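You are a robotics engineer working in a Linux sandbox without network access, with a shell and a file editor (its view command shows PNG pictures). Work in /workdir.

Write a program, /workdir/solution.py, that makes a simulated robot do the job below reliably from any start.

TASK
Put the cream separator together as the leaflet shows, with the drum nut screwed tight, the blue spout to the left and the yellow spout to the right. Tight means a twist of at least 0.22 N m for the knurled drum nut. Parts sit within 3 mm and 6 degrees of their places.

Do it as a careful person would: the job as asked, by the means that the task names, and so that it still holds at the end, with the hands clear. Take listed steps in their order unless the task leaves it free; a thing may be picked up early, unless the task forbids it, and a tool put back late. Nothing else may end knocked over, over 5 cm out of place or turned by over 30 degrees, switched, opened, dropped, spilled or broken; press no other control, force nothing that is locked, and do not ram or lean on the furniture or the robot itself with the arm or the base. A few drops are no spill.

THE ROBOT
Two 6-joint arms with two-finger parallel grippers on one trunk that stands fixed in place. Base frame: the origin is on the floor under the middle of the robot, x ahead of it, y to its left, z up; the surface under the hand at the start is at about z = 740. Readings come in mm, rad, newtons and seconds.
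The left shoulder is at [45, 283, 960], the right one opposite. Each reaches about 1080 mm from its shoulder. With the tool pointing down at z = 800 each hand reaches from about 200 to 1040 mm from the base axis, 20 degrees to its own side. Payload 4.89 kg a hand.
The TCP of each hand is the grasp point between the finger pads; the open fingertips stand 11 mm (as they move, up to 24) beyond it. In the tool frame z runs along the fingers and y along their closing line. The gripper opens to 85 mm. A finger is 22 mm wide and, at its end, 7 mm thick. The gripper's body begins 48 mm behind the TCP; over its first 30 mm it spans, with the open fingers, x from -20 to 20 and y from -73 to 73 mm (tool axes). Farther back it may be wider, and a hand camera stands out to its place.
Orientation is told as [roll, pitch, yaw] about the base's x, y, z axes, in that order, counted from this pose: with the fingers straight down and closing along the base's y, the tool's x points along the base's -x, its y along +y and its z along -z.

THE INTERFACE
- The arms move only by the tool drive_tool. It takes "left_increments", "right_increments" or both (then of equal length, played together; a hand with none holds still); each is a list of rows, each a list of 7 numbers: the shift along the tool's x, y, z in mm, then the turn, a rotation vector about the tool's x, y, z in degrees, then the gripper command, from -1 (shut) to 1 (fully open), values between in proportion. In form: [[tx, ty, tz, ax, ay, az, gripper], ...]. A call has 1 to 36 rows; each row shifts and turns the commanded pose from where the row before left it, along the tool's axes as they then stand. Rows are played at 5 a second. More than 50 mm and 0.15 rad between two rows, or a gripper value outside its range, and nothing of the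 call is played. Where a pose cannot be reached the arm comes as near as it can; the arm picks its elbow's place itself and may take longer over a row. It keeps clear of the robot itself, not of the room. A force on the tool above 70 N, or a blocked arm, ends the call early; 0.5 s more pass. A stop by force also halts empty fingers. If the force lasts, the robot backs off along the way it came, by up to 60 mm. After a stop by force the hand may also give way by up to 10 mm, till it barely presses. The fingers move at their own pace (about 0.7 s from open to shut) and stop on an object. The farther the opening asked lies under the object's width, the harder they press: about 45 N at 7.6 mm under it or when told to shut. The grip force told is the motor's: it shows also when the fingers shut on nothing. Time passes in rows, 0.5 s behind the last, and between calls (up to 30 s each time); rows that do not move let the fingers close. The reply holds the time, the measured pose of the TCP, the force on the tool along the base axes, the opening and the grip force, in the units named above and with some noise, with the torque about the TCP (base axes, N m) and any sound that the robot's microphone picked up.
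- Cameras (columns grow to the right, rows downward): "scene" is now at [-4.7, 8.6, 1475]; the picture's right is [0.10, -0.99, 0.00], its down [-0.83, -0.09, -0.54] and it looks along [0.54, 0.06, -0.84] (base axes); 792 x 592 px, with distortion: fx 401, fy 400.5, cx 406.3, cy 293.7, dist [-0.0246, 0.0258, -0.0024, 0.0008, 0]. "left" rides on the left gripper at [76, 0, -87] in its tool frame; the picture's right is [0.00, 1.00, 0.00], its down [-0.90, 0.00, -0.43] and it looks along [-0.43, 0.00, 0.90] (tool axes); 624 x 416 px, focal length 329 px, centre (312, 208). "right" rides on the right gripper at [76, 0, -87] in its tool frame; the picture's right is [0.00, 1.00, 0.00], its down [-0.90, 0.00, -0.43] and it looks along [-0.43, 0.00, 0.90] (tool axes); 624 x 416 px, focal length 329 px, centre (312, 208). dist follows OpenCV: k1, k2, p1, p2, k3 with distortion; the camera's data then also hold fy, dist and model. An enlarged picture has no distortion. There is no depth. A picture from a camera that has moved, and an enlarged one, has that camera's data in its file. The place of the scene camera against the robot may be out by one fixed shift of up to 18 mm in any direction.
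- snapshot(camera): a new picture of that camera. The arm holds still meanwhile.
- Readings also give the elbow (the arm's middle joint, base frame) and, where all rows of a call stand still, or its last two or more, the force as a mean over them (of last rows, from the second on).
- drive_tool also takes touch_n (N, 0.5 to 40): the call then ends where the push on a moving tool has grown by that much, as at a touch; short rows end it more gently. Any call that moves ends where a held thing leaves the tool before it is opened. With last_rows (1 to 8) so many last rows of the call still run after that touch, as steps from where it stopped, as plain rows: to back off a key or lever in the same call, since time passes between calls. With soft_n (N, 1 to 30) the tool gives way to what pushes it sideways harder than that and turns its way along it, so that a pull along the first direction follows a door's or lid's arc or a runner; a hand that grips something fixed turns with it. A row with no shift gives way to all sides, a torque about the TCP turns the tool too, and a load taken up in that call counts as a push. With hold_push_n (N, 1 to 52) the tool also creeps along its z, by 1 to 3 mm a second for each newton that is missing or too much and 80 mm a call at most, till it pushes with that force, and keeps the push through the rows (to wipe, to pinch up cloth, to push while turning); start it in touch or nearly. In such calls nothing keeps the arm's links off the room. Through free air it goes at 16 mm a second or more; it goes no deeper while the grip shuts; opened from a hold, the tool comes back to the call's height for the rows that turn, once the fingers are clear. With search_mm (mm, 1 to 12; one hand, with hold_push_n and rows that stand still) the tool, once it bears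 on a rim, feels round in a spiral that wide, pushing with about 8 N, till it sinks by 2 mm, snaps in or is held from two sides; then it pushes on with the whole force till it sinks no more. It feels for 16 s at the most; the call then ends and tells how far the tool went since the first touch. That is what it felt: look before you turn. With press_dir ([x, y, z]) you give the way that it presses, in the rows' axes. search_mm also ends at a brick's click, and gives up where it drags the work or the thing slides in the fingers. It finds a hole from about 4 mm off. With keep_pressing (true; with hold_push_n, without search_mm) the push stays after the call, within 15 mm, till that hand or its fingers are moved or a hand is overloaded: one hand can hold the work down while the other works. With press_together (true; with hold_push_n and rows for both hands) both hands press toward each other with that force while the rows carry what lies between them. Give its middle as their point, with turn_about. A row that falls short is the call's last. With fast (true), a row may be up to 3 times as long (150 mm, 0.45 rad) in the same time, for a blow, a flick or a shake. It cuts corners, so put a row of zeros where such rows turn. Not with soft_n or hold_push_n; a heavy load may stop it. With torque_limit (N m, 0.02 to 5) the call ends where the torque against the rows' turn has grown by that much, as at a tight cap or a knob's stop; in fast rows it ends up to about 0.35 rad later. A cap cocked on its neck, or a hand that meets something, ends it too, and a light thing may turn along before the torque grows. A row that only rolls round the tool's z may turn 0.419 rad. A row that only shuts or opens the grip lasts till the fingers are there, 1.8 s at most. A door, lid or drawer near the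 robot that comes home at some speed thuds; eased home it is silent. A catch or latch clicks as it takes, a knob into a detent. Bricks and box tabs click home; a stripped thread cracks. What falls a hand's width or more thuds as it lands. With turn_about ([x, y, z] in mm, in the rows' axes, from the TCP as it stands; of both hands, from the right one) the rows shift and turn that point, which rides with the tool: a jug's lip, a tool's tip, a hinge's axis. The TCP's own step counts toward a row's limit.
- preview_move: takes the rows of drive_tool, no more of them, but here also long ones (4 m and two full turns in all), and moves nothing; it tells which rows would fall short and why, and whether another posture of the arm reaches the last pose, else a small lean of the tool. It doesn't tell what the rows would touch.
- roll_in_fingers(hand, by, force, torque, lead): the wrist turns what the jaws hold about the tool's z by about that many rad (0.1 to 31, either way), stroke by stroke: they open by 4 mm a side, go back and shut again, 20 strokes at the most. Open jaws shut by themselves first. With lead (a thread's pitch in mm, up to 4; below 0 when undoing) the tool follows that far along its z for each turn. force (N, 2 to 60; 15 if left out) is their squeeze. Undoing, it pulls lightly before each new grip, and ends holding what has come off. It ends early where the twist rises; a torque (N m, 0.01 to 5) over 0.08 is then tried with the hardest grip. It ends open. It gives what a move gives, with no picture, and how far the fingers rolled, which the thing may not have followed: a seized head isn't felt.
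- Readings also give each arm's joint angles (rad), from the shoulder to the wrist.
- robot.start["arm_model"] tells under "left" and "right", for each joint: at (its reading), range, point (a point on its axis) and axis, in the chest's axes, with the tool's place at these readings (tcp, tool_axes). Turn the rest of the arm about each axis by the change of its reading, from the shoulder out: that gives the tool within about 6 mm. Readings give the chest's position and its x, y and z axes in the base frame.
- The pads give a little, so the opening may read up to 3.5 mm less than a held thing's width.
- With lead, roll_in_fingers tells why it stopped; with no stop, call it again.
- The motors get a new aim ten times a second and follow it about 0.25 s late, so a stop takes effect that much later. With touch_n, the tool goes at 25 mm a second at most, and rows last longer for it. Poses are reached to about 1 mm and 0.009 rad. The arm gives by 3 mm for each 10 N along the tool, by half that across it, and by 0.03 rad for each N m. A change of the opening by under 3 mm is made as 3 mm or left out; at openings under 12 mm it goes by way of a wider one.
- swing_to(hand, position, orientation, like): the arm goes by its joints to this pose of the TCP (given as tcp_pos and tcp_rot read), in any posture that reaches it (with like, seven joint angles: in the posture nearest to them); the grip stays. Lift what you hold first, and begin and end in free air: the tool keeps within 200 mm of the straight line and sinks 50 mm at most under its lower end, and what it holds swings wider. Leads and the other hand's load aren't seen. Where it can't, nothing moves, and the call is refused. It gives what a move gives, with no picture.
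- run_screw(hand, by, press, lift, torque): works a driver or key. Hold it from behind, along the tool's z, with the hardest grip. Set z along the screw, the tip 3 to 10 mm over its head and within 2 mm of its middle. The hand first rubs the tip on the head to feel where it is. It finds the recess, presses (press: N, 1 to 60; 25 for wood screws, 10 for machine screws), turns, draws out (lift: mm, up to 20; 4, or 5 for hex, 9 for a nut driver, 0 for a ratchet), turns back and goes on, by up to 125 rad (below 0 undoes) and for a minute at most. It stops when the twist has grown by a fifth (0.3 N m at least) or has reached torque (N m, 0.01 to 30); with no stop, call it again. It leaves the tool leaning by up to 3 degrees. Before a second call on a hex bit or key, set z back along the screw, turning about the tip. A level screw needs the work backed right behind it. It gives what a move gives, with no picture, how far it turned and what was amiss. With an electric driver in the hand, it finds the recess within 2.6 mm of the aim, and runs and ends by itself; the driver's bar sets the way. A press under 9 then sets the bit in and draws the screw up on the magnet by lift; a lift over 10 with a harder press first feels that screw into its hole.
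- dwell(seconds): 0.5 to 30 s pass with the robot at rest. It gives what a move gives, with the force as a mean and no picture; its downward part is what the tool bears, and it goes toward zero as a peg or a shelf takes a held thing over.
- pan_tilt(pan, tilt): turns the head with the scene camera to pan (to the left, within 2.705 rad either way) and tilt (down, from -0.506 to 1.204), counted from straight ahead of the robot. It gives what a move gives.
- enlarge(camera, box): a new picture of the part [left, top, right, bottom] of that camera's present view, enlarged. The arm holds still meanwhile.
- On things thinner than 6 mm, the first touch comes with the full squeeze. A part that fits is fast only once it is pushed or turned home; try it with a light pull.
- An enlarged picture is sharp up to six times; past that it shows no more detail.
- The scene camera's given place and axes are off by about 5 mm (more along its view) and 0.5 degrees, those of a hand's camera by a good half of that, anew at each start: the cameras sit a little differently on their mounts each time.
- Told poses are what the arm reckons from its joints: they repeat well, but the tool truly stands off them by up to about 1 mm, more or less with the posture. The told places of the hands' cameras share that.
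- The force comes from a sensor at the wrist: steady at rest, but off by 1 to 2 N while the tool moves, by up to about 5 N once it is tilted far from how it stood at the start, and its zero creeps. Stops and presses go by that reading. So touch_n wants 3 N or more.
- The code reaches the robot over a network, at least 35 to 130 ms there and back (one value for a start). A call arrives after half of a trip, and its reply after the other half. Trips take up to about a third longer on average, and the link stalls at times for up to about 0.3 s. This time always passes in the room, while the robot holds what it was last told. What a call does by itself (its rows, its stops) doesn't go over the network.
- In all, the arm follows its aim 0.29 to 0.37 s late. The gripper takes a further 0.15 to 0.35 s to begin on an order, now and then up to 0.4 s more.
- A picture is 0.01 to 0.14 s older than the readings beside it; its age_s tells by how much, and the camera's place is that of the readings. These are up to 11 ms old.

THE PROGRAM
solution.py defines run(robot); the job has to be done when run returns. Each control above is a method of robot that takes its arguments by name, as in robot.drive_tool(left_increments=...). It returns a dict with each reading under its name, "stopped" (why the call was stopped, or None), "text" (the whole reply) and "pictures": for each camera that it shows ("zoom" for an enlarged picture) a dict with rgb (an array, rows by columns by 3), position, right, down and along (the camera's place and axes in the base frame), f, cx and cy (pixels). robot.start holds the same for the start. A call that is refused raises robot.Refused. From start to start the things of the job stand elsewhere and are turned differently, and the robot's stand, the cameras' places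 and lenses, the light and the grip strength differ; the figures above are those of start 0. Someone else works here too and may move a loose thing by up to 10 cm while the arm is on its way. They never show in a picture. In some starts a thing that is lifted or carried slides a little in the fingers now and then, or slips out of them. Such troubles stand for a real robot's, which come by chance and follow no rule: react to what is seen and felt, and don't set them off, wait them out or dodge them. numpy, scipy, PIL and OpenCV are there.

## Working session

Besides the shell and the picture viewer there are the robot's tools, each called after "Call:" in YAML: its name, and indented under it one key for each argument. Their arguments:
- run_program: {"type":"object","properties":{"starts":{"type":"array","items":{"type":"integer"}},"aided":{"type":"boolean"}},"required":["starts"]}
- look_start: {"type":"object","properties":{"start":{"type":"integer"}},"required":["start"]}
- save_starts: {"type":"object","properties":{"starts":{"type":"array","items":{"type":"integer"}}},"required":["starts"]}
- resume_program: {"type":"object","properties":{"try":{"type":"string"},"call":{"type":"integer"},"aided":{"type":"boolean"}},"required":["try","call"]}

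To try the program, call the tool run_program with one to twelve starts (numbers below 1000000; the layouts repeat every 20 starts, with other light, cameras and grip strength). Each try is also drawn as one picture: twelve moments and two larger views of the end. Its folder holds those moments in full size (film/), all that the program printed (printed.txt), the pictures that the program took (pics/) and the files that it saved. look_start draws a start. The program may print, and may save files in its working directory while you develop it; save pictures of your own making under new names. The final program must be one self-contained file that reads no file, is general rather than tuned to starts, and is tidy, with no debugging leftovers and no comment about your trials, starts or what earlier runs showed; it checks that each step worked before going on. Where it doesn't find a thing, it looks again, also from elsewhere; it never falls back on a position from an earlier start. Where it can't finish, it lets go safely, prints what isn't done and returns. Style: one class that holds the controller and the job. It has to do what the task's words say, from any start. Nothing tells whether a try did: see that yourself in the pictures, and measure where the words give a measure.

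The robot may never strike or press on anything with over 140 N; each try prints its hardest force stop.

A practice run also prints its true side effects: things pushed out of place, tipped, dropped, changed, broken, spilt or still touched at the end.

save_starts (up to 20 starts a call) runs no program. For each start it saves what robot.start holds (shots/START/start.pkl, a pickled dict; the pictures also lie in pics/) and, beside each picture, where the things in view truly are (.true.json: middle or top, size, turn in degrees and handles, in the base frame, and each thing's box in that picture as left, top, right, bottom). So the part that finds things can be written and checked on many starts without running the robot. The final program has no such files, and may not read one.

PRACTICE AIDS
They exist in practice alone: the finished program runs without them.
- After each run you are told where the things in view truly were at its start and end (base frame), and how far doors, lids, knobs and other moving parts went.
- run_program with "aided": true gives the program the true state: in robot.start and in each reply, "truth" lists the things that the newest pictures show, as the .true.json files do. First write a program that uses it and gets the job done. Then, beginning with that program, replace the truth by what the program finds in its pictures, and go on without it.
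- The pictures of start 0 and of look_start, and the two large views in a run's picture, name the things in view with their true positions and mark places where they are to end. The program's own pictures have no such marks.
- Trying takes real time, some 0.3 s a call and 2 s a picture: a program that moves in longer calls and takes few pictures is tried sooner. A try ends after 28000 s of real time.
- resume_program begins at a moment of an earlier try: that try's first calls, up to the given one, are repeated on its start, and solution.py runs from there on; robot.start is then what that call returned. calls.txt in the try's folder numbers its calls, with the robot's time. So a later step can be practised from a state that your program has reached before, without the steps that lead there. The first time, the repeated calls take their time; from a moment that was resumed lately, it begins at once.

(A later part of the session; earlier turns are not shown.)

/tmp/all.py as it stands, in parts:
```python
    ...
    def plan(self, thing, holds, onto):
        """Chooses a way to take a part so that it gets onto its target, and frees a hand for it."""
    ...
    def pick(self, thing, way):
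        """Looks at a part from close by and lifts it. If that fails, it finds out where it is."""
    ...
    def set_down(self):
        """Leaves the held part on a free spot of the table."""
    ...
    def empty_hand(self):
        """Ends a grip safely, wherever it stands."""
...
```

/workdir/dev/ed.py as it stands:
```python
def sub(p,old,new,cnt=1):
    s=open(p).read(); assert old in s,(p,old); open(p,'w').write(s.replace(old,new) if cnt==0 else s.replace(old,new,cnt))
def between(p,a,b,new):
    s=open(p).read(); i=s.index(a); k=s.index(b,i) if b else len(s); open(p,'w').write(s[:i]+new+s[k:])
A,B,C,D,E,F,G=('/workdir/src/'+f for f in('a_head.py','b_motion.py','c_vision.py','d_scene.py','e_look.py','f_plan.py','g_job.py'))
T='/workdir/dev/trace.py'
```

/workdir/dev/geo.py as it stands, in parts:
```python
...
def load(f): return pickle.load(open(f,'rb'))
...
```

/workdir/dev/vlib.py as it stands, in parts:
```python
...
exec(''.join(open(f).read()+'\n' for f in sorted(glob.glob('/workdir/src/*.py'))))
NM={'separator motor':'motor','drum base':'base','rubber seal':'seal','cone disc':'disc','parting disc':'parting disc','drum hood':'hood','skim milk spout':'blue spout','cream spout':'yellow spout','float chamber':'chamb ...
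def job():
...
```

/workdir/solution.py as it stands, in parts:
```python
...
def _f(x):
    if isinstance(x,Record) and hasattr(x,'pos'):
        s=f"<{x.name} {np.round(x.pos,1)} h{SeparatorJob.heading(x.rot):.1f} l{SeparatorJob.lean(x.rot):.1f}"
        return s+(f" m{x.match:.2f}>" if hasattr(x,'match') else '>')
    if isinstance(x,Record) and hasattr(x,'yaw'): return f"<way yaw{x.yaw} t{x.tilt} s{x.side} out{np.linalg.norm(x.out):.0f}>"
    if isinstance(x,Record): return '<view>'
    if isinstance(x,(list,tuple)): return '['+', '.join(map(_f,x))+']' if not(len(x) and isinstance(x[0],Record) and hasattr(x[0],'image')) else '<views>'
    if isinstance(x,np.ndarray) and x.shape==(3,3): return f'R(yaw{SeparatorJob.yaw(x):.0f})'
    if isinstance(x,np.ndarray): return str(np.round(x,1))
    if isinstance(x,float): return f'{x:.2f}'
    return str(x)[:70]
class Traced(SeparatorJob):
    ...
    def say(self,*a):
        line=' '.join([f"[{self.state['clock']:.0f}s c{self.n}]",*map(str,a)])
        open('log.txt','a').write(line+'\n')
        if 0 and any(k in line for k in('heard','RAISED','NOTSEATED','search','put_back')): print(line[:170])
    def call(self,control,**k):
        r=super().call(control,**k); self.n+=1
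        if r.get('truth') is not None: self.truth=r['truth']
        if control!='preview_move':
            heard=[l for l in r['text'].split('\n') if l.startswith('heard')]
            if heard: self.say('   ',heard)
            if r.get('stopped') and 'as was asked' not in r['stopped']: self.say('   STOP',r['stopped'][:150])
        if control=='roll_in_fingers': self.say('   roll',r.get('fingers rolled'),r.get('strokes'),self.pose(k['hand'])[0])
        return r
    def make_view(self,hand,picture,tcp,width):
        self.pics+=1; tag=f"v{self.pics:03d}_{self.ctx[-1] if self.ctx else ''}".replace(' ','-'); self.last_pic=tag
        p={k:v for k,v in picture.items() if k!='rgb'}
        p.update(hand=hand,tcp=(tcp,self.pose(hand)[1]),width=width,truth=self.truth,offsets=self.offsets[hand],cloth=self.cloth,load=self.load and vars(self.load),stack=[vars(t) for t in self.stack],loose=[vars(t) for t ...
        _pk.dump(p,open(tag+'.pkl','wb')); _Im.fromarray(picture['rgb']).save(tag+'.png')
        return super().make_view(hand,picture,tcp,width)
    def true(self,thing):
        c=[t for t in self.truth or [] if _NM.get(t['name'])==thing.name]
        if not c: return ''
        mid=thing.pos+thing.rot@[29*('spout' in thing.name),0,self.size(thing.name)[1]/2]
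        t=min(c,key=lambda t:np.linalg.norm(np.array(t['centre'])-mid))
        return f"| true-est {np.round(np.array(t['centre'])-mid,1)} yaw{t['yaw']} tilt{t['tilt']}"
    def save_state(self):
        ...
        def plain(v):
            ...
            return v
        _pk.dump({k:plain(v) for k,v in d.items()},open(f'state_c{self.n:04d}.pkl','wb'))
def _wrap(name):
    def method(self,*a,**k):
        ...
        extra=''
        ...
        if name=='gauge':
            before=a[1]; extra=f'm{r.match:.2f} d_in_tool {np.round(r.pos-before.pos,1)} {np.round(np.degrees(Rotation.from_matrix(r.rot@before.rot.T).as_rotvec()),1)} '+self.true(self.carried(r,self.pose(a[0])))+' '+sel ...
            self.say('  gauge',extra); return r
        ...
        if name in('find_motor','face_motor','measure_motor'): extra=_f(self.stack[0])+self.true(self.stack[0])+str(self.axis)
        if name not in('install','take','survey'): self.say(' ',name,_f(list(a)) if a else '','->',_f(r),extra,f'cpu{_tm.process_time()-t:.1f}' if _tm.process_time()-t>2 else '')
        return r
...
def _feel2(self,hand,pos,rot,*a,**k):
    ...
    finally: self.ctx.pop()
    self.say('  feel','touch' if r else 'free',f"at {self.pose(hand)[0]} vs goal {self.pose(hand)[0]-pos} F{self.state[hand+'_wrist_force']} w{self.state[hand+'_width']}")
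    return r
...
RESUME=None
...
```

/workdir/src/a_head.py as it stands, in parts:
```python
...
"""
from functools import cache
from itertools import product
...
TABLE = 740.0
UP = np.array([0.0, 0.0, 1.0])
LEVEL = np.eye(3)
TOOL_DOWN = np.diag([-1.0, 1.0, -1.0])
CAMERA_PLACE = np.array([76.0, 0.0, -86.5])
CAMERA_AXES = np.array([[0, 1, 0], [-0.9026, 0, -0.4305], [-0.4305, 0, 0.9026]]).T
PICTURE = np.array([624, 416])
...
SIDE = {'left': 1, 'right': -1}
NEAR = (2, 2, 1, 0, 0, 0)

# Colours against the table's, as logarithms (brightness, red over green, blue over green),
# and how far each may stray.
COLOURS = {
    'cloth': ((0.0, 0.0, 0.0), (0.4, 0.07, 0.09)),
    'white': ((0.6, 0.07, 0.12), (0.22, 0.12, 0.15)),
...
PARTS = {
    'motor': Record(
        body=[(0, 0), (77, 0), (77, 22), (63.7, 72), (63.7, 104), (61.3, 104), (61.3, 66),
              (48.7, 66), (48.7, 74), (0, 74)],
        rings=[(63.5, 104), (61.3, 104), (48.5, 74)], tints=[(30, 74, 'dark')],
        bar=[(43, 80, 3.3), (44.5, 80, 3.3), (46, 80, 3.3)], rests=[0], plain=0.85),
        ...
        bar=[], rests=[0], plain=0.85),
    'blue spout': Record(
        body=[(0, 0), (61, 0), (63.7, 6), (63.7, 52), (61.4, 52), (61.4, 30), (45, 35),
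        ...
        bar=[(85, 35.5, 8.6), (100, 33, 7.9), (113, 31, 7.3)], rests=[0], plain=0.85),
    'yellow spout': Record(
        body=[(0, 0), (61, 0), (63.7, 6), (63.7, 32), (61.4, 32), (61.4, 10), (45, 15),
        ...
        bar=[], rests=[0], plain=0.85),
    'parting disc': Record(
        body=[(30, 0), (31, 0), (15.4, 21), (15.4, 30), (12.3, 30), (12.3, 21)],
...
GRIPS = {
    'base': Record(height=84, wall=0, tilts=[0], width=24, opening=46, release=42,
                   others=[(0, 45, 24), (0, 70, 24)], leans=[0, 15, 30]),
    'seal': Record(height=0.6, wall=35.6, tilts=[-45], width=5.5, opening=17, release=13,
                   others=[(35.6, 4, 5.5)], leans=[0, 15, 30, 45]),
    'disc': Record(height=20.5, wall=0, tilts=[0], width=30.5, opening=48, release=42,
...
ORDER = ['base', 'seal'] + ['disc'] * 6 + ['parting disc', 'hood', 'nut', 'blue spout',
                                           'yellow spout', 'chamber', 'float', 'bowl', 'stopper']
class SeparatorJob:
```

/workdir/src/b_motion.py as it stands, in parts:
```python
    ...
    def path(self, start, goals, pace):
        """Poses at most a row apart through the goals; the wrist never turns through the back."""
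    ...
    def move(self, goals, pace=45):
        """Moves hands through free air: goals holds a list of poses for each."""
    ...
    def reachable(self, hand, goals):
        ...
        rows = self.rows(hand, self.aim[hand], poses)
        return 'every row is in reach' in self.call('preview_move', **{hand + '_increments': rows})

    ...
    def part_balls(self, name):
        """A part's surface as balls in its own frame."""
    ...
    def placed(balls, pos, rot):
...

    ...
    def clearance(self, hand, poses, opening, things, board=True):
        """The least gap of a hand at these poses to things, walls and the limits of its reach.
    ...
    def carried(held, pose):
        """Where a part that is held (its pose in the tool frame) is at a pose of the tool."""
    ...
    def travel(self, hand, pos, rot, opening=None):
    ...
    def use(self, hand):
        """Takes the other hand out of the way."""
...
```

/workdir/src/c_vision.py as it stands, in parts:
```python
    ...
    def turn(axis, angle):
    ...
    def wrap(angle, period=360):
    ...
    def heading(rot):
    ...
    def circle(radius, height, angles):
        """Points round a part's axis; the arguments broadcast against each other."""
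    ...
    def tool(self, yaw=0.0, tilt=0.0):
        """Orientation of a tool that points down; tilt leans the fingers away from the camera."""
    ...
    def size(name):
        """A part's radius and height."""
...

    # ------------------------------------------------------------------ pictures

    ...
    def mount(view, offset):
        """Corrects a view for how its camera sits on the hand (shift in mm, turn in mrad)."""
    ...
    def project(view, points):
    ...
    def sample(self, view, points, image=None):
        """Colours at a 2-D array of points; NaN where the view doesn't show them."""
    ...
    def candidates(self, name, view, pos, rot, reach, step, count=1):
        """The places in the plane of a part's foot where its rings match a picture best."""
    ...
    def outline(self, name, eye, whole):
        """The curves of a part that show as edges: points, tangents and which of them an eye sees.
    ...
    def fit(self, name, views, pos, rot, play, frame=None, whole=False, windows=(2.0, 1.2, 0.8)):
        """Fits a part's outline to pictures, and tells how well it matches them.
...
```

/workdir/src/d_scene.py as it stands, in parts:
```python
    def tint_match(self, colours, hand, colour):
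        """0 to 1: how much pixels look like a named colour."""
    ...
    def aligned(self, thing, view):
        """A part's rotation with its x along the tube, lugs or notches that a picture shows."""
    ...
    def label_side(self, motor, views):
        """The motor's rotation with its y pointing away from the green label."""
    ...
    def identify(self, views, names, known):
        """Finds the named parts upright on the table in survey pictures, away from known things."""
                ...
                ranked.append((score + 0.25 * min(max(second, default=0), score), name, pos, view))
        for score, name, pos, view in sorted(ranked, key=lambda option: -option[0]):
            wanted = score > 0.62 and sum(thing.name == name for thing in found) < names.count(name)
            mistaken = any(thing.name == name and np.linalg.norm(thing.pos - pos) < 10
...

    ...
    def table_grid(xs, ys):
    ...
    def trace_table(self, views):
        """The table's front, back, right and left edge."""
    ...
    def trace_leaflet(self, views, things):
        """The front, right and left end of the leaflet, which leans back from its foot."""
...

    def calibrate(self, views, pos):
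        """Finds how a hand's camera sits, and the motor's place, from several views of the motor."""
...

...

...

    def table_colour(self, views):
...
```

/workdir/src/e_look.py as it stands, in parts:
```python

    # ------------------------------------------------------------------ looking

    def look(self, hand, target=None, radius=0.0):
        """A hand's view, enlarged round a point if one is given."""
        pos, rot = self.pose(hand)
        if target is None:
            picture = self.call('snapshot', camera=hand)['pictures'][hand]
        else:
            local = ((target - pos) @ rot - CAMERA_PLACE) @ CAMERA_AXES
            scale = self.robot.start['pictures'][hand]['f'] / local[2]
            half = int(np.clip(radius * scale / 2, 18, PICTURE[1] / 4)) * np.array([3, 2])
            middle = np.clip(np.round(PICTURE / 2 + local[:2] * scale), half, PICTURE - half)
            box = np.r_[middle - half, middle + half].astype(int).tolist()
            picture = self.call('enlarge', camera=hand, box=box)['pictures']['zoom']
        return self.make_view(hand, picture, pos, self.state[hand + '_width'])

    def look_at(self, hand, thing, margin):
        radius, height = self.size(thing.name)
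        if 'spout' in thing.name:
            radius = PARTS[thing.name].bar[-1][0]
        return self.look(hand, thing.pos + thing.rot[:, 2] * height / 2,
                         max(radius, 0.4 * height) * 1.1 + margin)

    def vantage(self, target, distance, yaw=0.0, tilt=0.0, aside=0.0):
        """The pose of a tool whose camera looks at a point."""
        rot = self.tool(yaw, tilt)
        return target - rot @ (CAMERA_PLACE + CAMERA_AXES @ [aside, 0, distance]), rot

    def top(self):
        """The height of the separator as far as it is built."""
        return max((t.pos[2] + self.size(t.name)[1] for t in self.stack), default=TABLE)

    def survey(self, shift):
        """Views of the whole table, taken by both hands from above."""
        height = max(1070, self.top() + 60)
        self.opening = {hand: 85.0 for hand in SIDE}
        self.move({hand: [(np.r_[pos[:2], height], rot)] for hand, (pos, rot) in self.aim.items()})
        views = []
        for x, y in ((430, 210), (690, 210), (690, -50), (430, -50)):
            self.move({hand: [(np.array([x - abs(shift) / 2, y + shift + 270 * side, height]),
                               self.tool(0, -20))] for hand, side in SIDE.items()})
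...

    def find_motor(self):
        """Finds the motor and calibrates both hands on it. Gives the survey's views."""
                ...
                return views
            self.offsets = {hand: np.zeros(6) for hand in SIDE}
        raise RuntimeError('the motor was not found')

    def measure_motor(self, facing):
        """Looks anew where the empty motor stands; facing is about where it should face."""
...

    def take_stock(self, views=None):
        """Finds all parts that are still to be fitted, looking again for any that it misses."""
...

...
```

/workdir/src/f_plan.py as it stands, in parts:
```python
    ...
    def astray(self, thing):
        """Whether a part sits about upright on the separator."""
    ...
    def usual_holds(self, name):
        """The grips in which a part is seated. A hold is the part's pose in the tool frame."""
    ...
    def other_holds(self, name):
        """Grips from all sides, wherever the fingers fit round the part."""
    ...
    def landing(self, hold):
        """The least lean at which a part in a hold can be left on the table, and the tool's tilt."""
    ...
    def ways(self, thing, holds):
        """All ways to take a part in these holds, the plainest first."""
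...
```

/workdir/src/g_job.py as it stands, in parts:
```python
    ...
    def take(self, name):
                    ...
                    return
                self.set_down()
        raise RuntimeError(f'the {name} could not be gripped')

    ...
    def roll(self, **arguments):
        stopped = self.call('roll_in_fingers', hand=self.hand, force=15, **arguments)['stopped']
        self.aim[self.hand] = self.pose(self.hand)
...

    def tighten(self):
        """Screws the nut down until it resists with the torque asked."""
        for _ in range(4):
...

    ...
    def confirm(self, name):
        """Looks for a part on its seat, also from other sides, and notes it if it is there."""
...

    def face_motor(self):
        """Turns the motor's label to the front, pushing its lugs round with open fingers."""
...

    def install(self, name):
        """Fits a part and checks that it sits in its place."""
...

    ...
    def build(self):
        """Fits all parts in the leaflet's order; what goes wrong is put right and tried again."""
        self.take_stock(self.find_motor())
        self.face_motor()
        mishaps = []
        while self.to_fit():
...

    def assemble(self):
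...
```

```bash
cd /workdir && cat > /tmp/e.py <<'E'
import sys; sys.path.insert(0,'dev')
from ed import *
sub(D,"""        for score, name, pos, view in sorted(ranked, key=lambda option: -option[0]):
""","""        # The stopper's head looks like the hole in any disc, so it comes last.
        ranked.sort(key=lambda option: (option[1] == 'stopper', -option[0]))
        for score, name, pos, view in ranked:
""")
sub(D,"    def calibrate(",'''    def suspects(self, name, views):
        """Spots on the table where pictures show something that no known thing accounts for."""
        front, back, right, left = self.edges_of_table
        plane = self.table_grid(np.arange(front + 20, back - 15, 4.0),
                                np.arange(right + 15, left - 12, 4.0))
        shapes = [self.placed(self.part_balls(thing.name), thing.pos, thing.rot)[:, :3]
                  for thing in self.stack + self.loose]
        shapes += [self.circle(62, TABLE, np.arange(0, 360, 20)) + [x, y, 0] for x, y in self.board]
        if self.leaflet:
            foot, *ends = self.leaflet
            shapes.append(np.array([(foot + x, y, TABLE + z) for y in ends
                                    for x, z in ((-15, 0), (55, 270), (190, 0))]))
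        busy = seen = 0
        for view in views:
            known = np.zeros(view.image.shape[:2], np.uint8)
            for shape in shapes:
                cv2.fillConvexPoly(known, cv2.convexHull(np.int32(self.project(view, shape))), 1)
            image = cv2.GaussianBlur(view.image, (0, 0), 0.8)
            slope = np.sqrt(np.sum(np.square(np.gradient(np.log(image + 20), axis=(0, 1))), (0, -1)))
            tint = self.tint_match(np.nan_to_num(image), view.hand, PARTS[name].tints[0][2])
            marks = np.float32(np.clip(slope / 0.06 - 0.5, 0, 1) * (0.3 + tint))
            marks[cv2.dilate(known, np.ones((13, 13))) > 0] = np.nan
            marks = self.sample(view, plane, cv2.blur(marks, (3, 3)))
            busy, seen = busy + np.nan_to_num(marks), seen + np.isfinite(marks)
        busy = gaussian_filter(busy / np.maximum(seen, 1), max(self.size(name)) / 12 + 2)
        peaks = (busy == maximum_filter(busy, 25)) & (busy > 0.02)
        return plane[peaks][np.argsort(-busy[peaks])[:4]]

    def scan(self, name, view, point, count):
        """The poses near a point in which a part, whichever way up, matches a picture best."""
        shrink = max(max(self.size(name)) / 45, 0.7) * view.f / np.linalg.norm(point - view.origin)
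        image = cv2.resize(view.image, None, fx=1 / shrink, fy=1 / shrink,
                           interpolation=cv2.INTER_AREA)
        gy, gx = np.gradient(image, axis=(0, 1))
        xx, yy, xy = (gx * gx).sum(-1), (gy * gy).sum(-1), (gx * gy).sum(-1)
        field = np.nan_to_num((xx - yy + 2j * xy) / (xx + yy + 40))
        spectrum = np.fft.fft2(gaussian_filter(field, 1.0))
        options = []
        for lean in range(0, 181, 12):
            for bearing in np.linspace(0, 360, int(30 * np.sin(np.radians(lean))) + 1, False):
                rot = self.turn('z', bearing) @ self.turn('y', lean)
                pos = point - rot[:, 2] * self.size(name)[1] / 2
                points, tangents, shown = self.outline(name, (view.origin - pos) @ rot, True)
                pixels, ahead = (self.project(view, pos + curve[shown] @ rot.T) / shrink
                                 for curve in (points, points + 0.01 * tangents))
                pattern = np.zeros(field.shape, complex)
                column, row = (pixels.astype(int) % field.shape[::-1]).T
                pattern[row, column] = -np.exp(2j * np.angle((ahead - pixels) @ [1, 1j]))
                match = np.fft.ifft2(spectrum * np.conj(np.fft.fft2(pattern))).real
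                shift = self.wrap(np.array(np.unravel_index(match.argmax(), match.shape)),
                                  np.array(match.shape))[::-1] * shrink
                sight = view.axes @ [*self.project(view, point) + shift - view.centre, view.f]
                middle = view.origin + sight * (point[2] - view.origin[2]) / sight[2]
                options.append(Record(name=name, pos=pos + middle - point, rot=rot,
                                      match=match.max() / np.count_nonzero(pattern) ** 0.6))
        best = []
        for option in sorted(options, key=lambda option: -option.match):
            if all(option.rot[:, 2] @ other.rot[:, 2] < 0.95 for other in best):
                best.append(option)
        return best[:count]

    def calibrate(''')
open(E,'w').write('''    # ------------------------------------------------------------------ looking

    def look(self, hand, target=None, radius=0.0):
        """A hand's view, enlarged round a point if one is given."""
        pos, rot = self.pose(hand)
        if target is None:
            picture = self.call('snapshot', camera=hand)['pictures'][hand]
        else:
            local = ((target - pos) @ rot - CAMERA_PLACE) @ CAMERA_AXES
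            scale = self.robot.start['pictures'][hand]['f'] / local[2]
            half = int(np.clip(radius * scale / 2, 18, PICTURE[1] / 4)) * np.array([3, 2])
            middle = np.clip(np.round(PICTURE / 2 + local[:2] * scale), half, PICTURE - half)
            box = np.r_[middle - half, middle + half].astype(int).tolist()
            picture = self.call('enlarge', camera=hand, box=box)['pictures']['zoom']
        return self.make_view(hand, picture, pos, self.state[hand + '_width'])

    def look_at(self, thing, margin):
        radius, height = self.size(thing.name)
        if 'spout' in thing.name:
            radius = PARTS[thing.name].bar[-1][0]
        return self.look(self.hand, self.middle(thing), max(radius, 0.45 * height) * 1.1 + margin)

    def visit(self, target, distance, yaw=0.0, tilt=0.0, aside=0.0):
        """Aims the working hand's camera at a point, from farther if need be. Tells if it could."""
        hand, rot = self.hand, self.tool(yaw, tilt)
        for extra in (0, 40, 80, 130):
            pose = target - rot @ (CAMERA_PLACE + CAMERA_AXES @ [aside, 0, distance + extra]), rot
            if (self.clearance(hand, [pose], 85, self.stack + self.loose) > 10
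                    and self.reachable(hand, [pose])):
                self.travel(hand, *pose, 85)
                return True
        return False

    def top(self):
        """The height of the separator as far as it is built."""
        return max((t.pos[2] + self.size(t.name)[1] for t in self.stack), default=TABLE)

    def to_fit(self):
        return ORDER[max(len(self.stack) - 1, 0):]

    def missing(self):
        """The names of the parts that are neither fitted nor found."""
        return list((Counter(self.to_fit()) - Counter(t.name for t in self.loose)).elements())

    def overhead(self):
        """A height at which a hand clears everything, also a part that sits astray."""
        return max(1070, self.top() + self.size(self.to_fit()[0])[1] + 60)

    def survey(self, shift):
        """Views of the whole table, taken by both hands from above."""
        height = self.overhead()
        self.move({hand: [(np.r_[pos[:2], height], rot)] for hand, (pos, rot) in self.aim.items()})
        self.opening = {hand: 85.0 for hand in SIDE}
        views = []
        for x, y in ((430, 210), (690, 210), (690, -50), (430, -50)):
            self.move({hand: [(np.array([x - abs(shift) / 2, y + shift + 270 * side, height]),
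                               self.tool(0, -20))] for hand, side in SIDE.items()})
            views += [self.look(hand) for hand in SIDE]
        return views

    def calibrate_hand(self, hand):
        """Calibrates a hand's camera on the motor. Gives its views and the motor's place in them."""
        self.use(hand)
        motor, views = self.stack[0], []
        rim = motor.pos + self.size('motor')[1] * UP
        for stand in STANDS:
            if len(views) < 4 and self.visit(rim, *stand):
                views.append(self.look(hand, rim, 85))
        if len(views) < 3 or not self.visit(rim, 140):
            raise RuntimeError(f'the {hand} hand does not reach the motor')
        views.append(self.look(hand, rim, 85))
        self.offsets[hand], place, misfit = self.calibrate(views, motor.pos)
        if misfit > 0.3:
            raise RuntimeError('the pictures of the motor disagree')
        self.axis[hand] = self.fit('motor', views[-1:], place, LEVEL, NEAR).pos[:2]
        return views, place

    def find_motor(self, shift):
        """Finds the table, the leaflet and the motor, and calibrates. Gives the survey's views."""
        self.offsets = {hand: np.zeros(6) for hand in SIDE}
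        views = self.survey(shift)
        self.cloth = {hand: self.table_colour([v for v in views if v.hand == hand]) for hand in SIDE}
        self.stack = self.identify(views, ['motor'], [])
        if not self.stack:
            raise RuntimeError('the motor was not found')
        self.edges_of_table = self.trace_table(views)
        self.leaflet = self.trace_leaflet(views, self.stack)
        (left, place), (right, other) = [self.calibrate_hand(hand) for hand in SIDE]
        motor = self.stack[0]
        motor.pos, motor.off = (place + other) / 2, np.zeros(2)
        turns = [rot for rot in (self.aligned(motor, v) for v in left + right) if rot is not None]
        if not turns or np.linalg.norm(place - other) > 4:
            raise RuntimeError('the motor could not be measured')
        for view in views:
            self.mount(view, self.offsets[view.hand])
        motor.rot = min(turns, key=lambda rot: sum(self.between(rot, turn, 180) for turn in turns))
        motor.rot = self.label_side(motor, views + left + right)
        return views

    def measure_motor(self, facing):
        """Looks anew where the empty motor stands; facing is about where it should face."""
        hand, motor = self.hand, self.stack[0]
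        for distance, reach in ((340, 125), (140, 12)):
            rim = motor.pos + self.size('motor')[1] * UP
            self.visit(rim, distance)
            view = self.look(hand, rim, 75 + reach)
            motor.pos = self.candidates('motor', view, motor.pos, LEVEL, reach, distance / 300)[0][1]
        seen = self.fit('motor', [view], motor.pos, LEVEL, NEAR)
        rot = self.aligned(seen, view)
        if rot is None or seen.match < 0.4:
            raise RuntimeError('the motor is lost')
        moved = seen.pos[:2] - self.axis[hand]
        self.axis = {side: axis + moved for side, axis in self.axis.items()}
        motor.pos = np.r_[self.axis[hand], TABLE]
        motor.rot = self.turn('z', facing + self.wrap(self.heading(rot) - facing, 180))

    def take_stock(self, views=None):
        """Finds all parts that are still to be fitted, looking again for any that it misses."""
        self.loose = []
        for shift in SURVEY_SHIFTS:
            views = views or self.survey(shift)
            self.loose += self.identify(views, self.missing(), self.stack + self.loose)
            self.leaflet = self.trace_leaflet(views, self.stack + self.loose)
            self.board = self.board or [thing.pos[:2] for thing in self.loose
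                                        if thing.name in ('seal', 'stopper')]
            if self.to_fit()[0] in self.missing():
                self.confirm(self.to_fit()[0])
            for name in self.missing():
                spots = [*self.suspects(name, views), self.stack[0].pos]
                any(self.examine(name, spot) for spot in spots)
            if not self.missing():
                break
            views = None

    def examine(self, name, spot):
        """Looks from several sides for a part that lies anyhow near a spot; notes it if found."""
        self.use('left' if spot[1] > 40 else 'right')
        on_top = np.linalg.norm((spot - self.stack[0].pos)[:2]) < 60
        point = np.r_[spot[:2], (self.top() if on_top else TABLE) + min(self.size(name)) * 0.7]
        views = []
        for yaw, tilt in ((0, -20), (-70, 5), (70, 5), (0, 5), (-120, 0), (120, 0)):
            if len(views) < 3 and self.visit(point, 230, yaw, tilt):
                views.append(self.look(self.hand, point, 0.6 * max(self.size(name)) + 55))
        seen = self.recognise(name, views, point)
        if seen is None or any(self.distance(other, self.middle(seen)) < -1 or other.name == name
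                               and np.linalg.norm(self.middle(other) - self.middle(seen)) < 6
                               for other in self.stack + self.loose):
            return False
        self.loose.append(seen)
        return True

    def recognise(self, name, views, point):
        return None

    def standing(self, thing):
        """Whether a part stands upright in one of its usual ways."""
        rests = PARTS[thing.name].rests
        return self.lean(thing.rot) < 3 and any(abs(thing.pos[2] - TABLE - r) < 2 for r in rests)

    def locate(self, thing):
        """A loose part's pose from a close picture, or None if it isn't there."""
        name, view = thing.name, self.look_at(thing, 15)
        if self.standing(thing):
            fits = []
            for rest in PARTS[name].rests:
                pos = np.r_[thing.pos[:2], TABLE + rest]
                pos = self.candidates(name, view, pos, LEVEL, 16, 0.5)[0][1]
                fits.append(self.fit(name, [view], pos, self.turn('z', self.heading(thing.rot)),
                                     (2, 2, 0.5, 0, 0, 0)))
            seen = max(fits, key=lambda fit: fit.match)
        else:
            seen = self.fit(name, [view], thing.pos, thing.rot, (2.5, 2.5, 0.7, 1.2, 1.2, 1.2),
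                            (self.middle(thing), LEVEL), self.lean(thing.rot) > 25)
        if seen.match < 0.45:
            return None
        if PARTS[name].bar and self.lean(seen.rot) < 25:
            rot = self.aligned(seen, view)
            if rot is not None and (name == 'base' or self.between(rot, thing.rot) < 8):
                seen.rot = rot
        return seen

    def between(self, rot, other, period=360):
        return abs(self.wrap(self.heading(rot) - self.heading(other), period))

    def forget(self, thing):
        self.loose = [other for other in self.loose if other is not thing]

    def search(self, thing):
        """Looks for a part that is not as it seemed: nearby, closely, then all over the table."""
        self.forget(thing)
        self.visit(thing.pos * [1, 1, 0] + TABLE * UP, self.overhead() - 650, 0, -15)
        found = self.identify([self.look(self.hand)], [thing.name], self.stack + self.loose)
        if found and 8 < np.linalg.norm(found[0].pos - thing.pos) < 150:
            self.loose += found
        elif not self.examine(thing.name, self.middle(thing)):
            self.mistaken.append(thing)
            self.take_stock()

''')
sub(A,"from functools","from collections import Counter\nfrom functools")
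sub(A,"NEAR = (2, 2, 1, 0, 0, 0)\n","""NEAR = (2, 2, 1, 0, 0, 0)
SURVEY_SHIFTS = (0, 60, -50)
# Where a hand's camera looks at the motor from: distance, yaw, tilt and offset to the side.
STANDS = [(200, -80, 5, 0), (260, 0, -25, -60), (200, 80, 5, 0), (200, 0, 15, 45),
          (200, -45, -10, 0), (200, 45, -10, 0), (300, 0, 0, 60)]
""")
sub(G,'''        self.take_stock(self.find_motor())
        self.face_motor()
        mishaps''','''        self.prepare()
        mishaps''')
sub(G,'''    def install(''','''    def prepare(self):
        """Finds the motor and the parts, and turns the motor to the front."""
        for shift in SURVEY_SHIFTS:
            try:
                self.take_stock(self.find_motor(shift))
                return self.face_motor()
            except RuntimeError as error:
                print(f'Trouble: {error}.')
        raise RuntimeError('the motor could not be made ready')

    def install(''')
sub(E,"""        self.offsets = {hand: np.zeros(6) for hand in SIDE}
        views = self.survey(shift)""","""        self.offsets = {hand: np.zeros(6) for hand in SIDE}
        self.loose = []
        views = self.survey(shift)""")
E
python3 /tmp/e.py; cat > dev/trace.py <<'E'


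# ---- development tracing (not part of the final program)
import pickle as _pk, time as _tm, traceback as _tb
from PIL import Image as _Im
np.set_printoptions(suppress=True, precision=1, linewidth=200)
_NM={'separator motor':'motor','drum base':'base','rubber seal':'seal','cone disc':'disc','parting disc':'parting disc','drum hood':'hood','skim milk spout':'blue spout','cream spout':'yellow spout','float chamber':'chamber','float':'float','milk bowl':'bowl','milk stopper':'stopper','knurled drum nut':'nut'}
def _f(x):
    if isinstance(x,Record) and hasattr(x,'hold'): return f"<way yaw{SeparatorJob.yaw(x.rot):.0f} lean{SeparatorJob.lean(x.rot@TOOL_DOWN):.0f} hold t{x.hold.tilt} w{x.hold.width} {'usual' if x.hold.usual else x.hold.pos} out{np.linalg.norm(x.out):.0f}>"
    if isinstance(x,Record) and hasattr(x,'pos'):
        s=f"<{x.name} {np.round(x.pos,1)} h{SeparatorJob.heading(x.rot):.1f} l{SeparatorJob.lean(x.rot):.1f}"
        return s+(f" m{x.match:.2f}>" if hasattr(x,'match') else '>')
    if isinstance(x,Record): return '<view>'
    if isinstance(x,(list,tuple)): return '['+', '.join(map(_f,x))+']' if not(len(x) and isinstance(x[0],Record) and hasattr(x[0],'image')) else '<views>'
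    if isinstance(x,np.ndarray) and x.shape==(3,3): return f'R(yaw{SeparatorJob.yaw(x):.0f} lean{SeparatorJob.lean(x@TOOL_DOWN):.0f})'
    if isinstance(x,np.ndarray): return str(np.round(x,1))
    if isinstance(x,float): return f'{x:.2f}'
    return str(x)[:70]
class Traced(SeparatorJob):
    n=0; pics=0; ctx=[]; truth=None; last_pic=None
    def say(self,*a):
        line=' '.join([f"[{self.state['clock']:.0f}s c{self.n}]",*map(str,a)])
        open('log.txt','a').write(line+'\n')
        if any(k in line for k in('heard','search','set_down','examine','] end')) or 'STOP' in line and 'torque asked' not in line: print(line[:120])
    def call(self,control,**k):
        r=super().call(control,**k); self.n+=1
        if r.get('truth') is not None: self.truth=r['truth']
        if control!='preview_move':
            heard=[l for l in r['text'].split('\n') if l.startswith('heard')]
            if heard: self.say('   ',heard)
            if r.get('stopped') and 'as was asked' not in r['stopped']: self.say('   STOP',r['stopped'][:150])
        elif 'every row is in reach' not in r: self.say('   preview',r['text'][:200].replace('\n',' '))
        if control=='roll_in_fingers': self.say('   roll',r.get('fingers rolled'),r.get('strokes'),self.pose(k['hand'])[0])
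        return r
    def make_view(self,hand,picture,tcp,width):
        self.pics+=1; tag=f"v{self.pics:03d}_{self.ctx[-1] if self.ctx else ''}".replace(' ','-'); self.last_pic=tag
        p={k:v for k,v in picture.items() if k!='rgb'}
        p.update(hand=hand,tcp=(tcp,self.pose(hand)[1]),width=width,truth=self.truth,offsets=self.offsets[hand],cloth=self.cloth,load=self.load and vars(self.load),stack=[vars(t) for t in self.stack],loose=[vars(t) for t in self.loose],table=self.edges_of_table,leaflet=self.leaflet,board=self.board)
        _pk.dump(p,open(tag+'.pkl','wb')); _Im.fromarray(picture['rgb']).save(tag+'.png')
        return super().make_view(hand,picture,tcp,width)
    def true(self,thing):
        c=[t for t in self.truth or [] if _NM.get(t['name'])==thing.name]
        if not c: return ''
        mid=thing.pos+thing.rot@[29*('spout' in thing.name),0,self.size(thing.name)[1]/2]
        t=min(c,key=lambda t:np.linalg.norm(np.array(t['centre'])-mid))
        return f"| true-est {np.round(np.array(t['centre'])-mid,1)} yaw{t['yaw']} tilt{t['tilt']}"
    def save_state(self):
        d={k:v for k,v in vars(self).items() if k not in('robot','state','truth') and not callable(v)}
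        def plain(v):
            if isinstance(v,Record): return {'__rec':{k:plain(x) for k,x in vars(v).items()}}
            if isinstance(v,list): return [plain(x) for x in v]
            return v
        _pk.dump({k:plain(v) for k,v in d.items()},open(f'state_c{self.n:04d}.pkl','wb'))
    def feel(self,hand,pos,rot,*a,**k):
        r=super().feel(hand,pos,rot,*a,**k)
        self.say('  feel','touch' if r else 'free',f"at {self.pose(hand)[0]} vs goal {self.pose(hand)[0]-pos} F{self.state[hand+'_wrist_force']} w{self.state[hand+'_width']}")
        return r
    def restore(self):
        def rec(v):
            if isinstance(v,dict) and '__rec' in v: return Record(**{k:rec(x) for k,x in v['__rec'].items()})
            if isinstance(v,list): return [rec(x) for x in v]
            return v
        import base64
        vars(self).update({k:rec(v) for k,v in _pk.loads(base64.b64decode(RESUME)).items()})
        self.robot.start.setdefault('pictures',{})
        for h in SIDE: self.robot.start['pictures'].setdefault(h,{'f':self.__dict__.get('f0',{}).get(h,328.6)})
def _wrap(name):
    def method(self,*a,**k):
        what=next((x.name if isinstance(x,Record) else x for x in a if isinstance(x,Record) and hasattr(x,'name') or isinstance(x,str) and x in PARTS),self.load.name if self.load else '')
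        if name in('install','recover'): self.say('=====',name,what); self.save_state()
        self.ctx.append(name+'_'+what); t=_tm.process_time()
        try: r=getattr(SeparatorJob,name)(self,*a,**k)
        except Exception as e:
            if not hasattr(e,'told'): self.say(name,'RAISED',repr(e)[:200]); e.told=1
            raise
        finally: self.ctx.pop()
        extra=''
        if name in('locate','inspect','recognise'): extra=(self.true(r) if r else '')+' '+str(self.last_pic)+(' NOTSEATED' if name=='inspect' and not(r and r.seated) else '')
        if name=='gauge':
            before=a[0]; extra=f'm{r.match:.2f} d_in_tool {np.round(r.pos-before.pos,1)} {np.round(np.degrees(Rotation.from_matrix(r.rot@before.rot.T).as_rotvec()),1)} '+self.true(self.carried(r,self.pose(self.hand)))+' '+self.last_pic
            self.say('  gauge',extra); return r
        if name=='locate': a=()
        if name.startswith('plan'): extra=self.hand
        if name=='take_stock': extra=' '.join(f'{t.name[:4]}({t.pos[0]:.0f},{t.pos[1]:.0f}){getattr(t,"match",0):.2f}' for t in self.loose)+f' leaflet {np.array(self.leaflet)} table {np.array(self.edges_of_table)}'; a=()
        if name in('find_motor','face_motor','measure_motor'): extra=_f(self.stack[0])+self.true(self.stack[0])+str(self.axis)
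        if name not in('install','take','survey','recover'): self.say(' ',name,_f(list(a)) if a else '','->',_f(r),extra,f'cpu{_tm.process_time()-t:.1f}' if _tm.process_time()-t>2 else '')
        return r
    setattr(Traced,name,method)
for _n in 'install recover take plan_seating plan_shift locate search gauge inspect grip find_motor take_stock face_motor survey calibrate set_down measure_motor examine recognise'.split(): _wrap(_n)
def run(robot):
    job=Traced(robot)
    try:
        if RESUME: job.restore(); job.prepare=(job.recover if RECOVER else lambda: None)
        else: job.f0={h:robot.start['pictures'][h]['f'] for h in SIDE}
        job.assemble()
    except Exception: _tb.print_exc(file=__import__('sys').stdout)
    job.say('end')
E
cat > dev/build.sh <<'E'
#!/bin/bash
# build.sh final | dev [state.pkl [recover]]   (EXTRA=file appends an experiment)
cd /workdir
cat src/a_head.py src/b_motion.py <(echo) src/c_vision.py <(echo) src/d_scene.py <(echo) src/e_look.py src/f_plan.py src/g_job.py | awk 'NF==0{b++;next}{n=(b>0)?((($0~/^(class|def) /))?2:1):0; for(i=0;i<n;i++)print ""; b=0; print}' > solution.py
if [ "$1" = dev ]; then
  cat dev/trace.py $EXTRA >> solution.py
  if [ -n "$2" ]; then echo "RESUME='$(base64 -w0 $2)'" >> solution.py; else echo "RESUME=None" >> solution.py; fi
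  echo "RECOVER='$3'" >> solution.py
fi
python3 -m py_compile solution.py && wc -l solution.py
E
dev/build.sh dev; cat > dev/t24.py <<'E'
import sys; sys.path.insert(0,'dev')
from vlib import *
j=job()
for n in GRIPS:
    t=time.time(); H=j.other_holds(n); L=[j.landing(h) for h in H]
    print(n,len(H),f'{time.time()-t:.1f}s usual',[j.landing(h) for h in j.usual_holds(n)])
    for w in sorted({h.width for h in H}):
        best={}
        for h,l in zip(H,L):
            if h.width==w and h.tilt>=0: best[h.tilt]=min(best.get(h.tilt,999),l[0] if l else 999)
        print('   w',w,best)
E
python3 dev/t24.py
```

```text
1711 solution.py
base 168 0.1s usual [(0, 0.0)]
   w 24 {30: 0, 45: 0, 60: 15, 75: 30, 90: 999, 105: 999, 120: 999, 0: 0, 15: 0}
seal 36 0.0s usual [(0, np.float64(-45.0)), (0, np.float64(-45.0))]
   w 5.5 {0: 15, 30: 15, 45: 15, 60: 15, 120: 999, 135: 999, 150: 999, 165: 999}
disc 179 0.1s usual [(0, 0.0)]
   w 30.5 {0: 0, 15: 0, 30: 0, 45: 0, 60: 15, 75: 30, 90: 45, 105: 117, 120: 117}
   w 58 {0: 15, 15: 15, 30: 15, 45: 15, 60: 15, 75: 30, 90: 45, 105: 117, 120: 117, 135: 117, 150: 117, 165: 117}
parting disc 181 0.1s usual [(0, 0.0)]
   w 30.5 {0: 0, 15: 0, 30: 0, 45: 0, 60: 15, 75: 30, 90: 45, 105: 117, 120: 117}
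   w 61.5 {0: 15, 15: 15, 30: 15, 45: 15, 60: 15, 75: 30, 90: 45, 105: 117, 120: 117, 135: 117, 150: 117, 165: 117}
hood 154 0.1s usual [(0, 0.0)]
   w 34 {0: 0, 15: 0, 30: 0, 45: 0, 60: 15, 75: 25, 90: 90, 105: 90, 120: 90}
   w 77 {0: 0, 15: 0, 30: 0, 45: 0, 60: 15, 75: 25, 90: 90, 105: 90, 120: 90, 135: 90, 150: 999, 165: 999}
nut 144 0.1s usual [(0, 0.0)]
   w 37.4 {0: 0, 15: 0, 30: 0, 45: 0, 60: 15, 75: 30, 90: 45, 105: 999, 120: 999, 135: 999, 150: 999, 165: 999}
blue spout 14 0.1s usual [(0, 0.0), (0, 0.0)]
   w 4 {0: 0, 15: 0, 30: 0}
yellow spout 22 0.1s usual [(0, 0.0), (0, 0.0)]
   w 4 {0: 0, 15: 0, 30: 0, 45: 0, 60: 15}
chamber 80 0.1s usual [(0, 0.0), (0, np.float64(-15.0)), (0, np.float64(15.0))]
   w 57.5 {0: 0, 15: 0, 30: 0, 45: 0, 60: 15, 75: 30, 90: 45, 105: 123}
float 153 0.1s usual [(0, 0.0), (0, np.float64(-12.0)), (0, np.float64(12.0))]
   w 12.8 {0: 0, 75: 30, 90: 45}
   w 44 {0: 0, 15: 0, 30: 0, 45: 0, 60: 15, 75: 30, 90: 45, 105: 999, 120: 999, 135: 999, 150: 999, 165: 999}
bowl 22 0.1s usual [(0, 0.0)]
   w 4 {0: 0, 30: 0, 45: 0, 60: 15}
   w 21 {0: 0, 15: 0, 30: 0}
stopper 214 0.1s usual [(0, 0.0)]
   w 11 {30: 0, 45: 0, 60: 999, 75: 999, 90: 999, 105: 999, 120: 999, 135: 999, 150: 999, 165: 999}
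   w 22 {0: 0, 15: 0, 30: 0, 45: 0, 60: 999, 75: 999, 90: 999, 105: 999, 120: 999, 135: 999, 150: 999}
```

```bash
cd /workdir && cat > dev/tip.py <<'E'

def tip_over(job,name,lean):
    keep=GRIPS[name].leans; GRIPS[name].leans=[lean]
    try:
        thing=min((t for t in job.loose if t.name==name and job.lean(t.rot)<5),key=lambda t:abs(t.pos[1]))
        holds=[Record(**{**vars(h),'cost':h.cost+(job.landing(h)[1]/40)**2}) for h in job.usual_holds(name)+job.other_holds(name) if job.landing(h)]
        way=job.plan(thing,holds,job.onto_table); job.say('tip',name,lean,_f(way))
        if way and job.pick(thing,way): job.set_down()
        else: print('not tipped',name)
    except RuntimeError as e: print('ERR',name,e); job.empty_hand()
    finally: GRIPS[name].leans=keep
def run(robot):
    job=Traced(robot); job.f0={h:robot.start['pictures'][h]['f'] for h in SIDE}
    try:
        job.take_stock(job.find_motor(0)); job.save_state()
        for name,lean in TIPS: tip_over(job,name,lean)
        job.save_state()
        job.survey(0)
        for t in [t for t in job.loose if job.lean(t.rot)>25]:
            job.examine(t.name,job.middle(t)+[12,-15,0]); job.say('truth',[x for x in job.truth if _NM.get(x['name'])==t.name and x['tilt']>3])
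        job.survey(60); job.save_state()
    except Exception: _tb.print_exc(file=__import__('sys').stdout)
    job.say('end')
TIPS=[('disc',140),('disc',117),('parting disc',140),('float',100),('nut',90),('stopper',90),('hood',118),('base',108),('chamber',123)]
E
EXTRA=dev/tip.py dev/build.sh dev
```

```text
1735 solution.py
```

Call:
run_program:
  starts: [0]
  aided: true

```text
start 0: the program ran to its end; ended at 384 s after 211 calls; force stops 0; side effects: none; picture: runs/023_start0/film.png
truly, at the start (base frame, mm): separator motor middle [470.0, 100.0, 792.0], turned -90.0 degrees; drum base middle [295.0, -92.0, 799.0], turned -84.0 degrees; rubber seal middle [273.0, 176.0, 759.0], turned -95.0 degrees; cone disc middle [456.0, -133.0, 753.0], turned -81.0 degrees; cone disc middle [608.0, -107.0, 753.0], turned 73.0 degrees; cone disc middle [472.0, -225.0, 753.0], turned -77.0 degrees; cone disc middle [559.0, -359.0, 753.0], turned -50.0 degrees; cone disc middle [611.0, 94.0, 753.0], turned 35.0 degrees; cone disc middle [612.0, -256.0, 753.0], turned 150.0 degrees; parting disc middle [516.0, -473.0, 755.0], turned -49.0 degrees; drum hood middle [443.0, -322.0, 786.0], turned -89.0 degrees; skim milk spout middle [310.0, 429.0, 777.0], turned 93.0 degrees; cream spout middle [299.0, -271.0, 763.0], turned -87.0 degrees; float chamber middle [584.0, 266.0, 771.0], turned -5.0 degrees; float middle [427.0, 423.0, 752.0], turned -173.0 degrees; milk bowl middle [596.0, 506.0, 781.0], turned 113.0 degrees
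truly, at the end (base frame, mm): separator motor middle [470.0, 100.0, 792.0], turned -90.0 degrees; drum base middle [318.0, -56.0, 768.0], turned -152.0 degrees; rubber seal middle [273.0, 176.0, 759.0], turned -95.0 degrees; cone disc middle [456.0, -133.0, 753.0], turned -81.0 degrees; cone disc middle [608.0, -107.0, 753.0], turned 73.0 degrees; cone disc middle [472.0, -225.0, 753.0], turned -77.0 degrees; cone disc middle [559.0, -359.0, 753.0], turned -50.0 degrees; cone disc middle [611.0, 94.0, 753.0], turned 35.0 degrees; cone disc middle [612.0, -256.0, 753.0], turned 150.0 degrees; parting disc middle [516.0, -473.0, 755.0], turned -49.0 degrees; drum hood middle [420.0, -385.0, 777.0], turned 166.0 degrees; skim milk spout middle [310.0, 516.0, 777.0], turned 94.0 degrees; cream spout middle [299.0, -271.0, 763.0], turned -87.0 degrees; float chamber middle [580.0, 286.0, 781.0], turned 36.0 degrees; float middle [436.0, 259.0, 762.0], turned -165.0 degrees; milk bowl middle [596.0, 506.0, 781.0], turned 113.0 degrees
not tipped disc
not tipped disc
not tipped parting disc
[102s c58]   set_down  -> None  
[133s c71]   set_down  -> None  
[166s c84]   set_down  -> None  
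[200s c97]   set_down  -> None  
[227s c110]   set_down  -> None  
[264s c126]   set_down  -> None  
[291s c149]   recognise [float, <views>, [452.6 250.  755.4]] -> None  v041_examine_float 
[291s c149]   examine [float, [452.6 250.  761.8]] -> False  
[309s c159]   recognise [nut, <views>, [531.7 -70.1 749.8]] -> None  v044_examine_nut 
[309s c159]   examine [nut, [531.7 -70.1 758.4]] -> False  
[325s c169]   recognise [stopper, <views>, [431.6 529.5 747.7]] -> None  v047_examine_stopper 
[325s c169]   examine [stopper, [431.6 529.5 751.4]] -> False  
[342s c179]   recognise [hood, <views>, [ 432.4 -390.1  767.1]] -> None  v050_examine_hood 
[342s c179]   examine [hood, [ 432.4 -390.1  777.2]] -> False  
[355s c188]   recognise [base, <views>, [332.3 -69.7 772.9]] -> None  v053_examine_base 
[355s c188]   examine [base, [332.3 -69.7 768.5]] -> False  
[371s c198]   recognise [chamber, <views>, [592.7 269.9 783.4]] -> None  v056_examine_chamber 
[371s c198]   examine [chamber, [592.7 269.9 782.4]] -> False  
[384s c211] end
```

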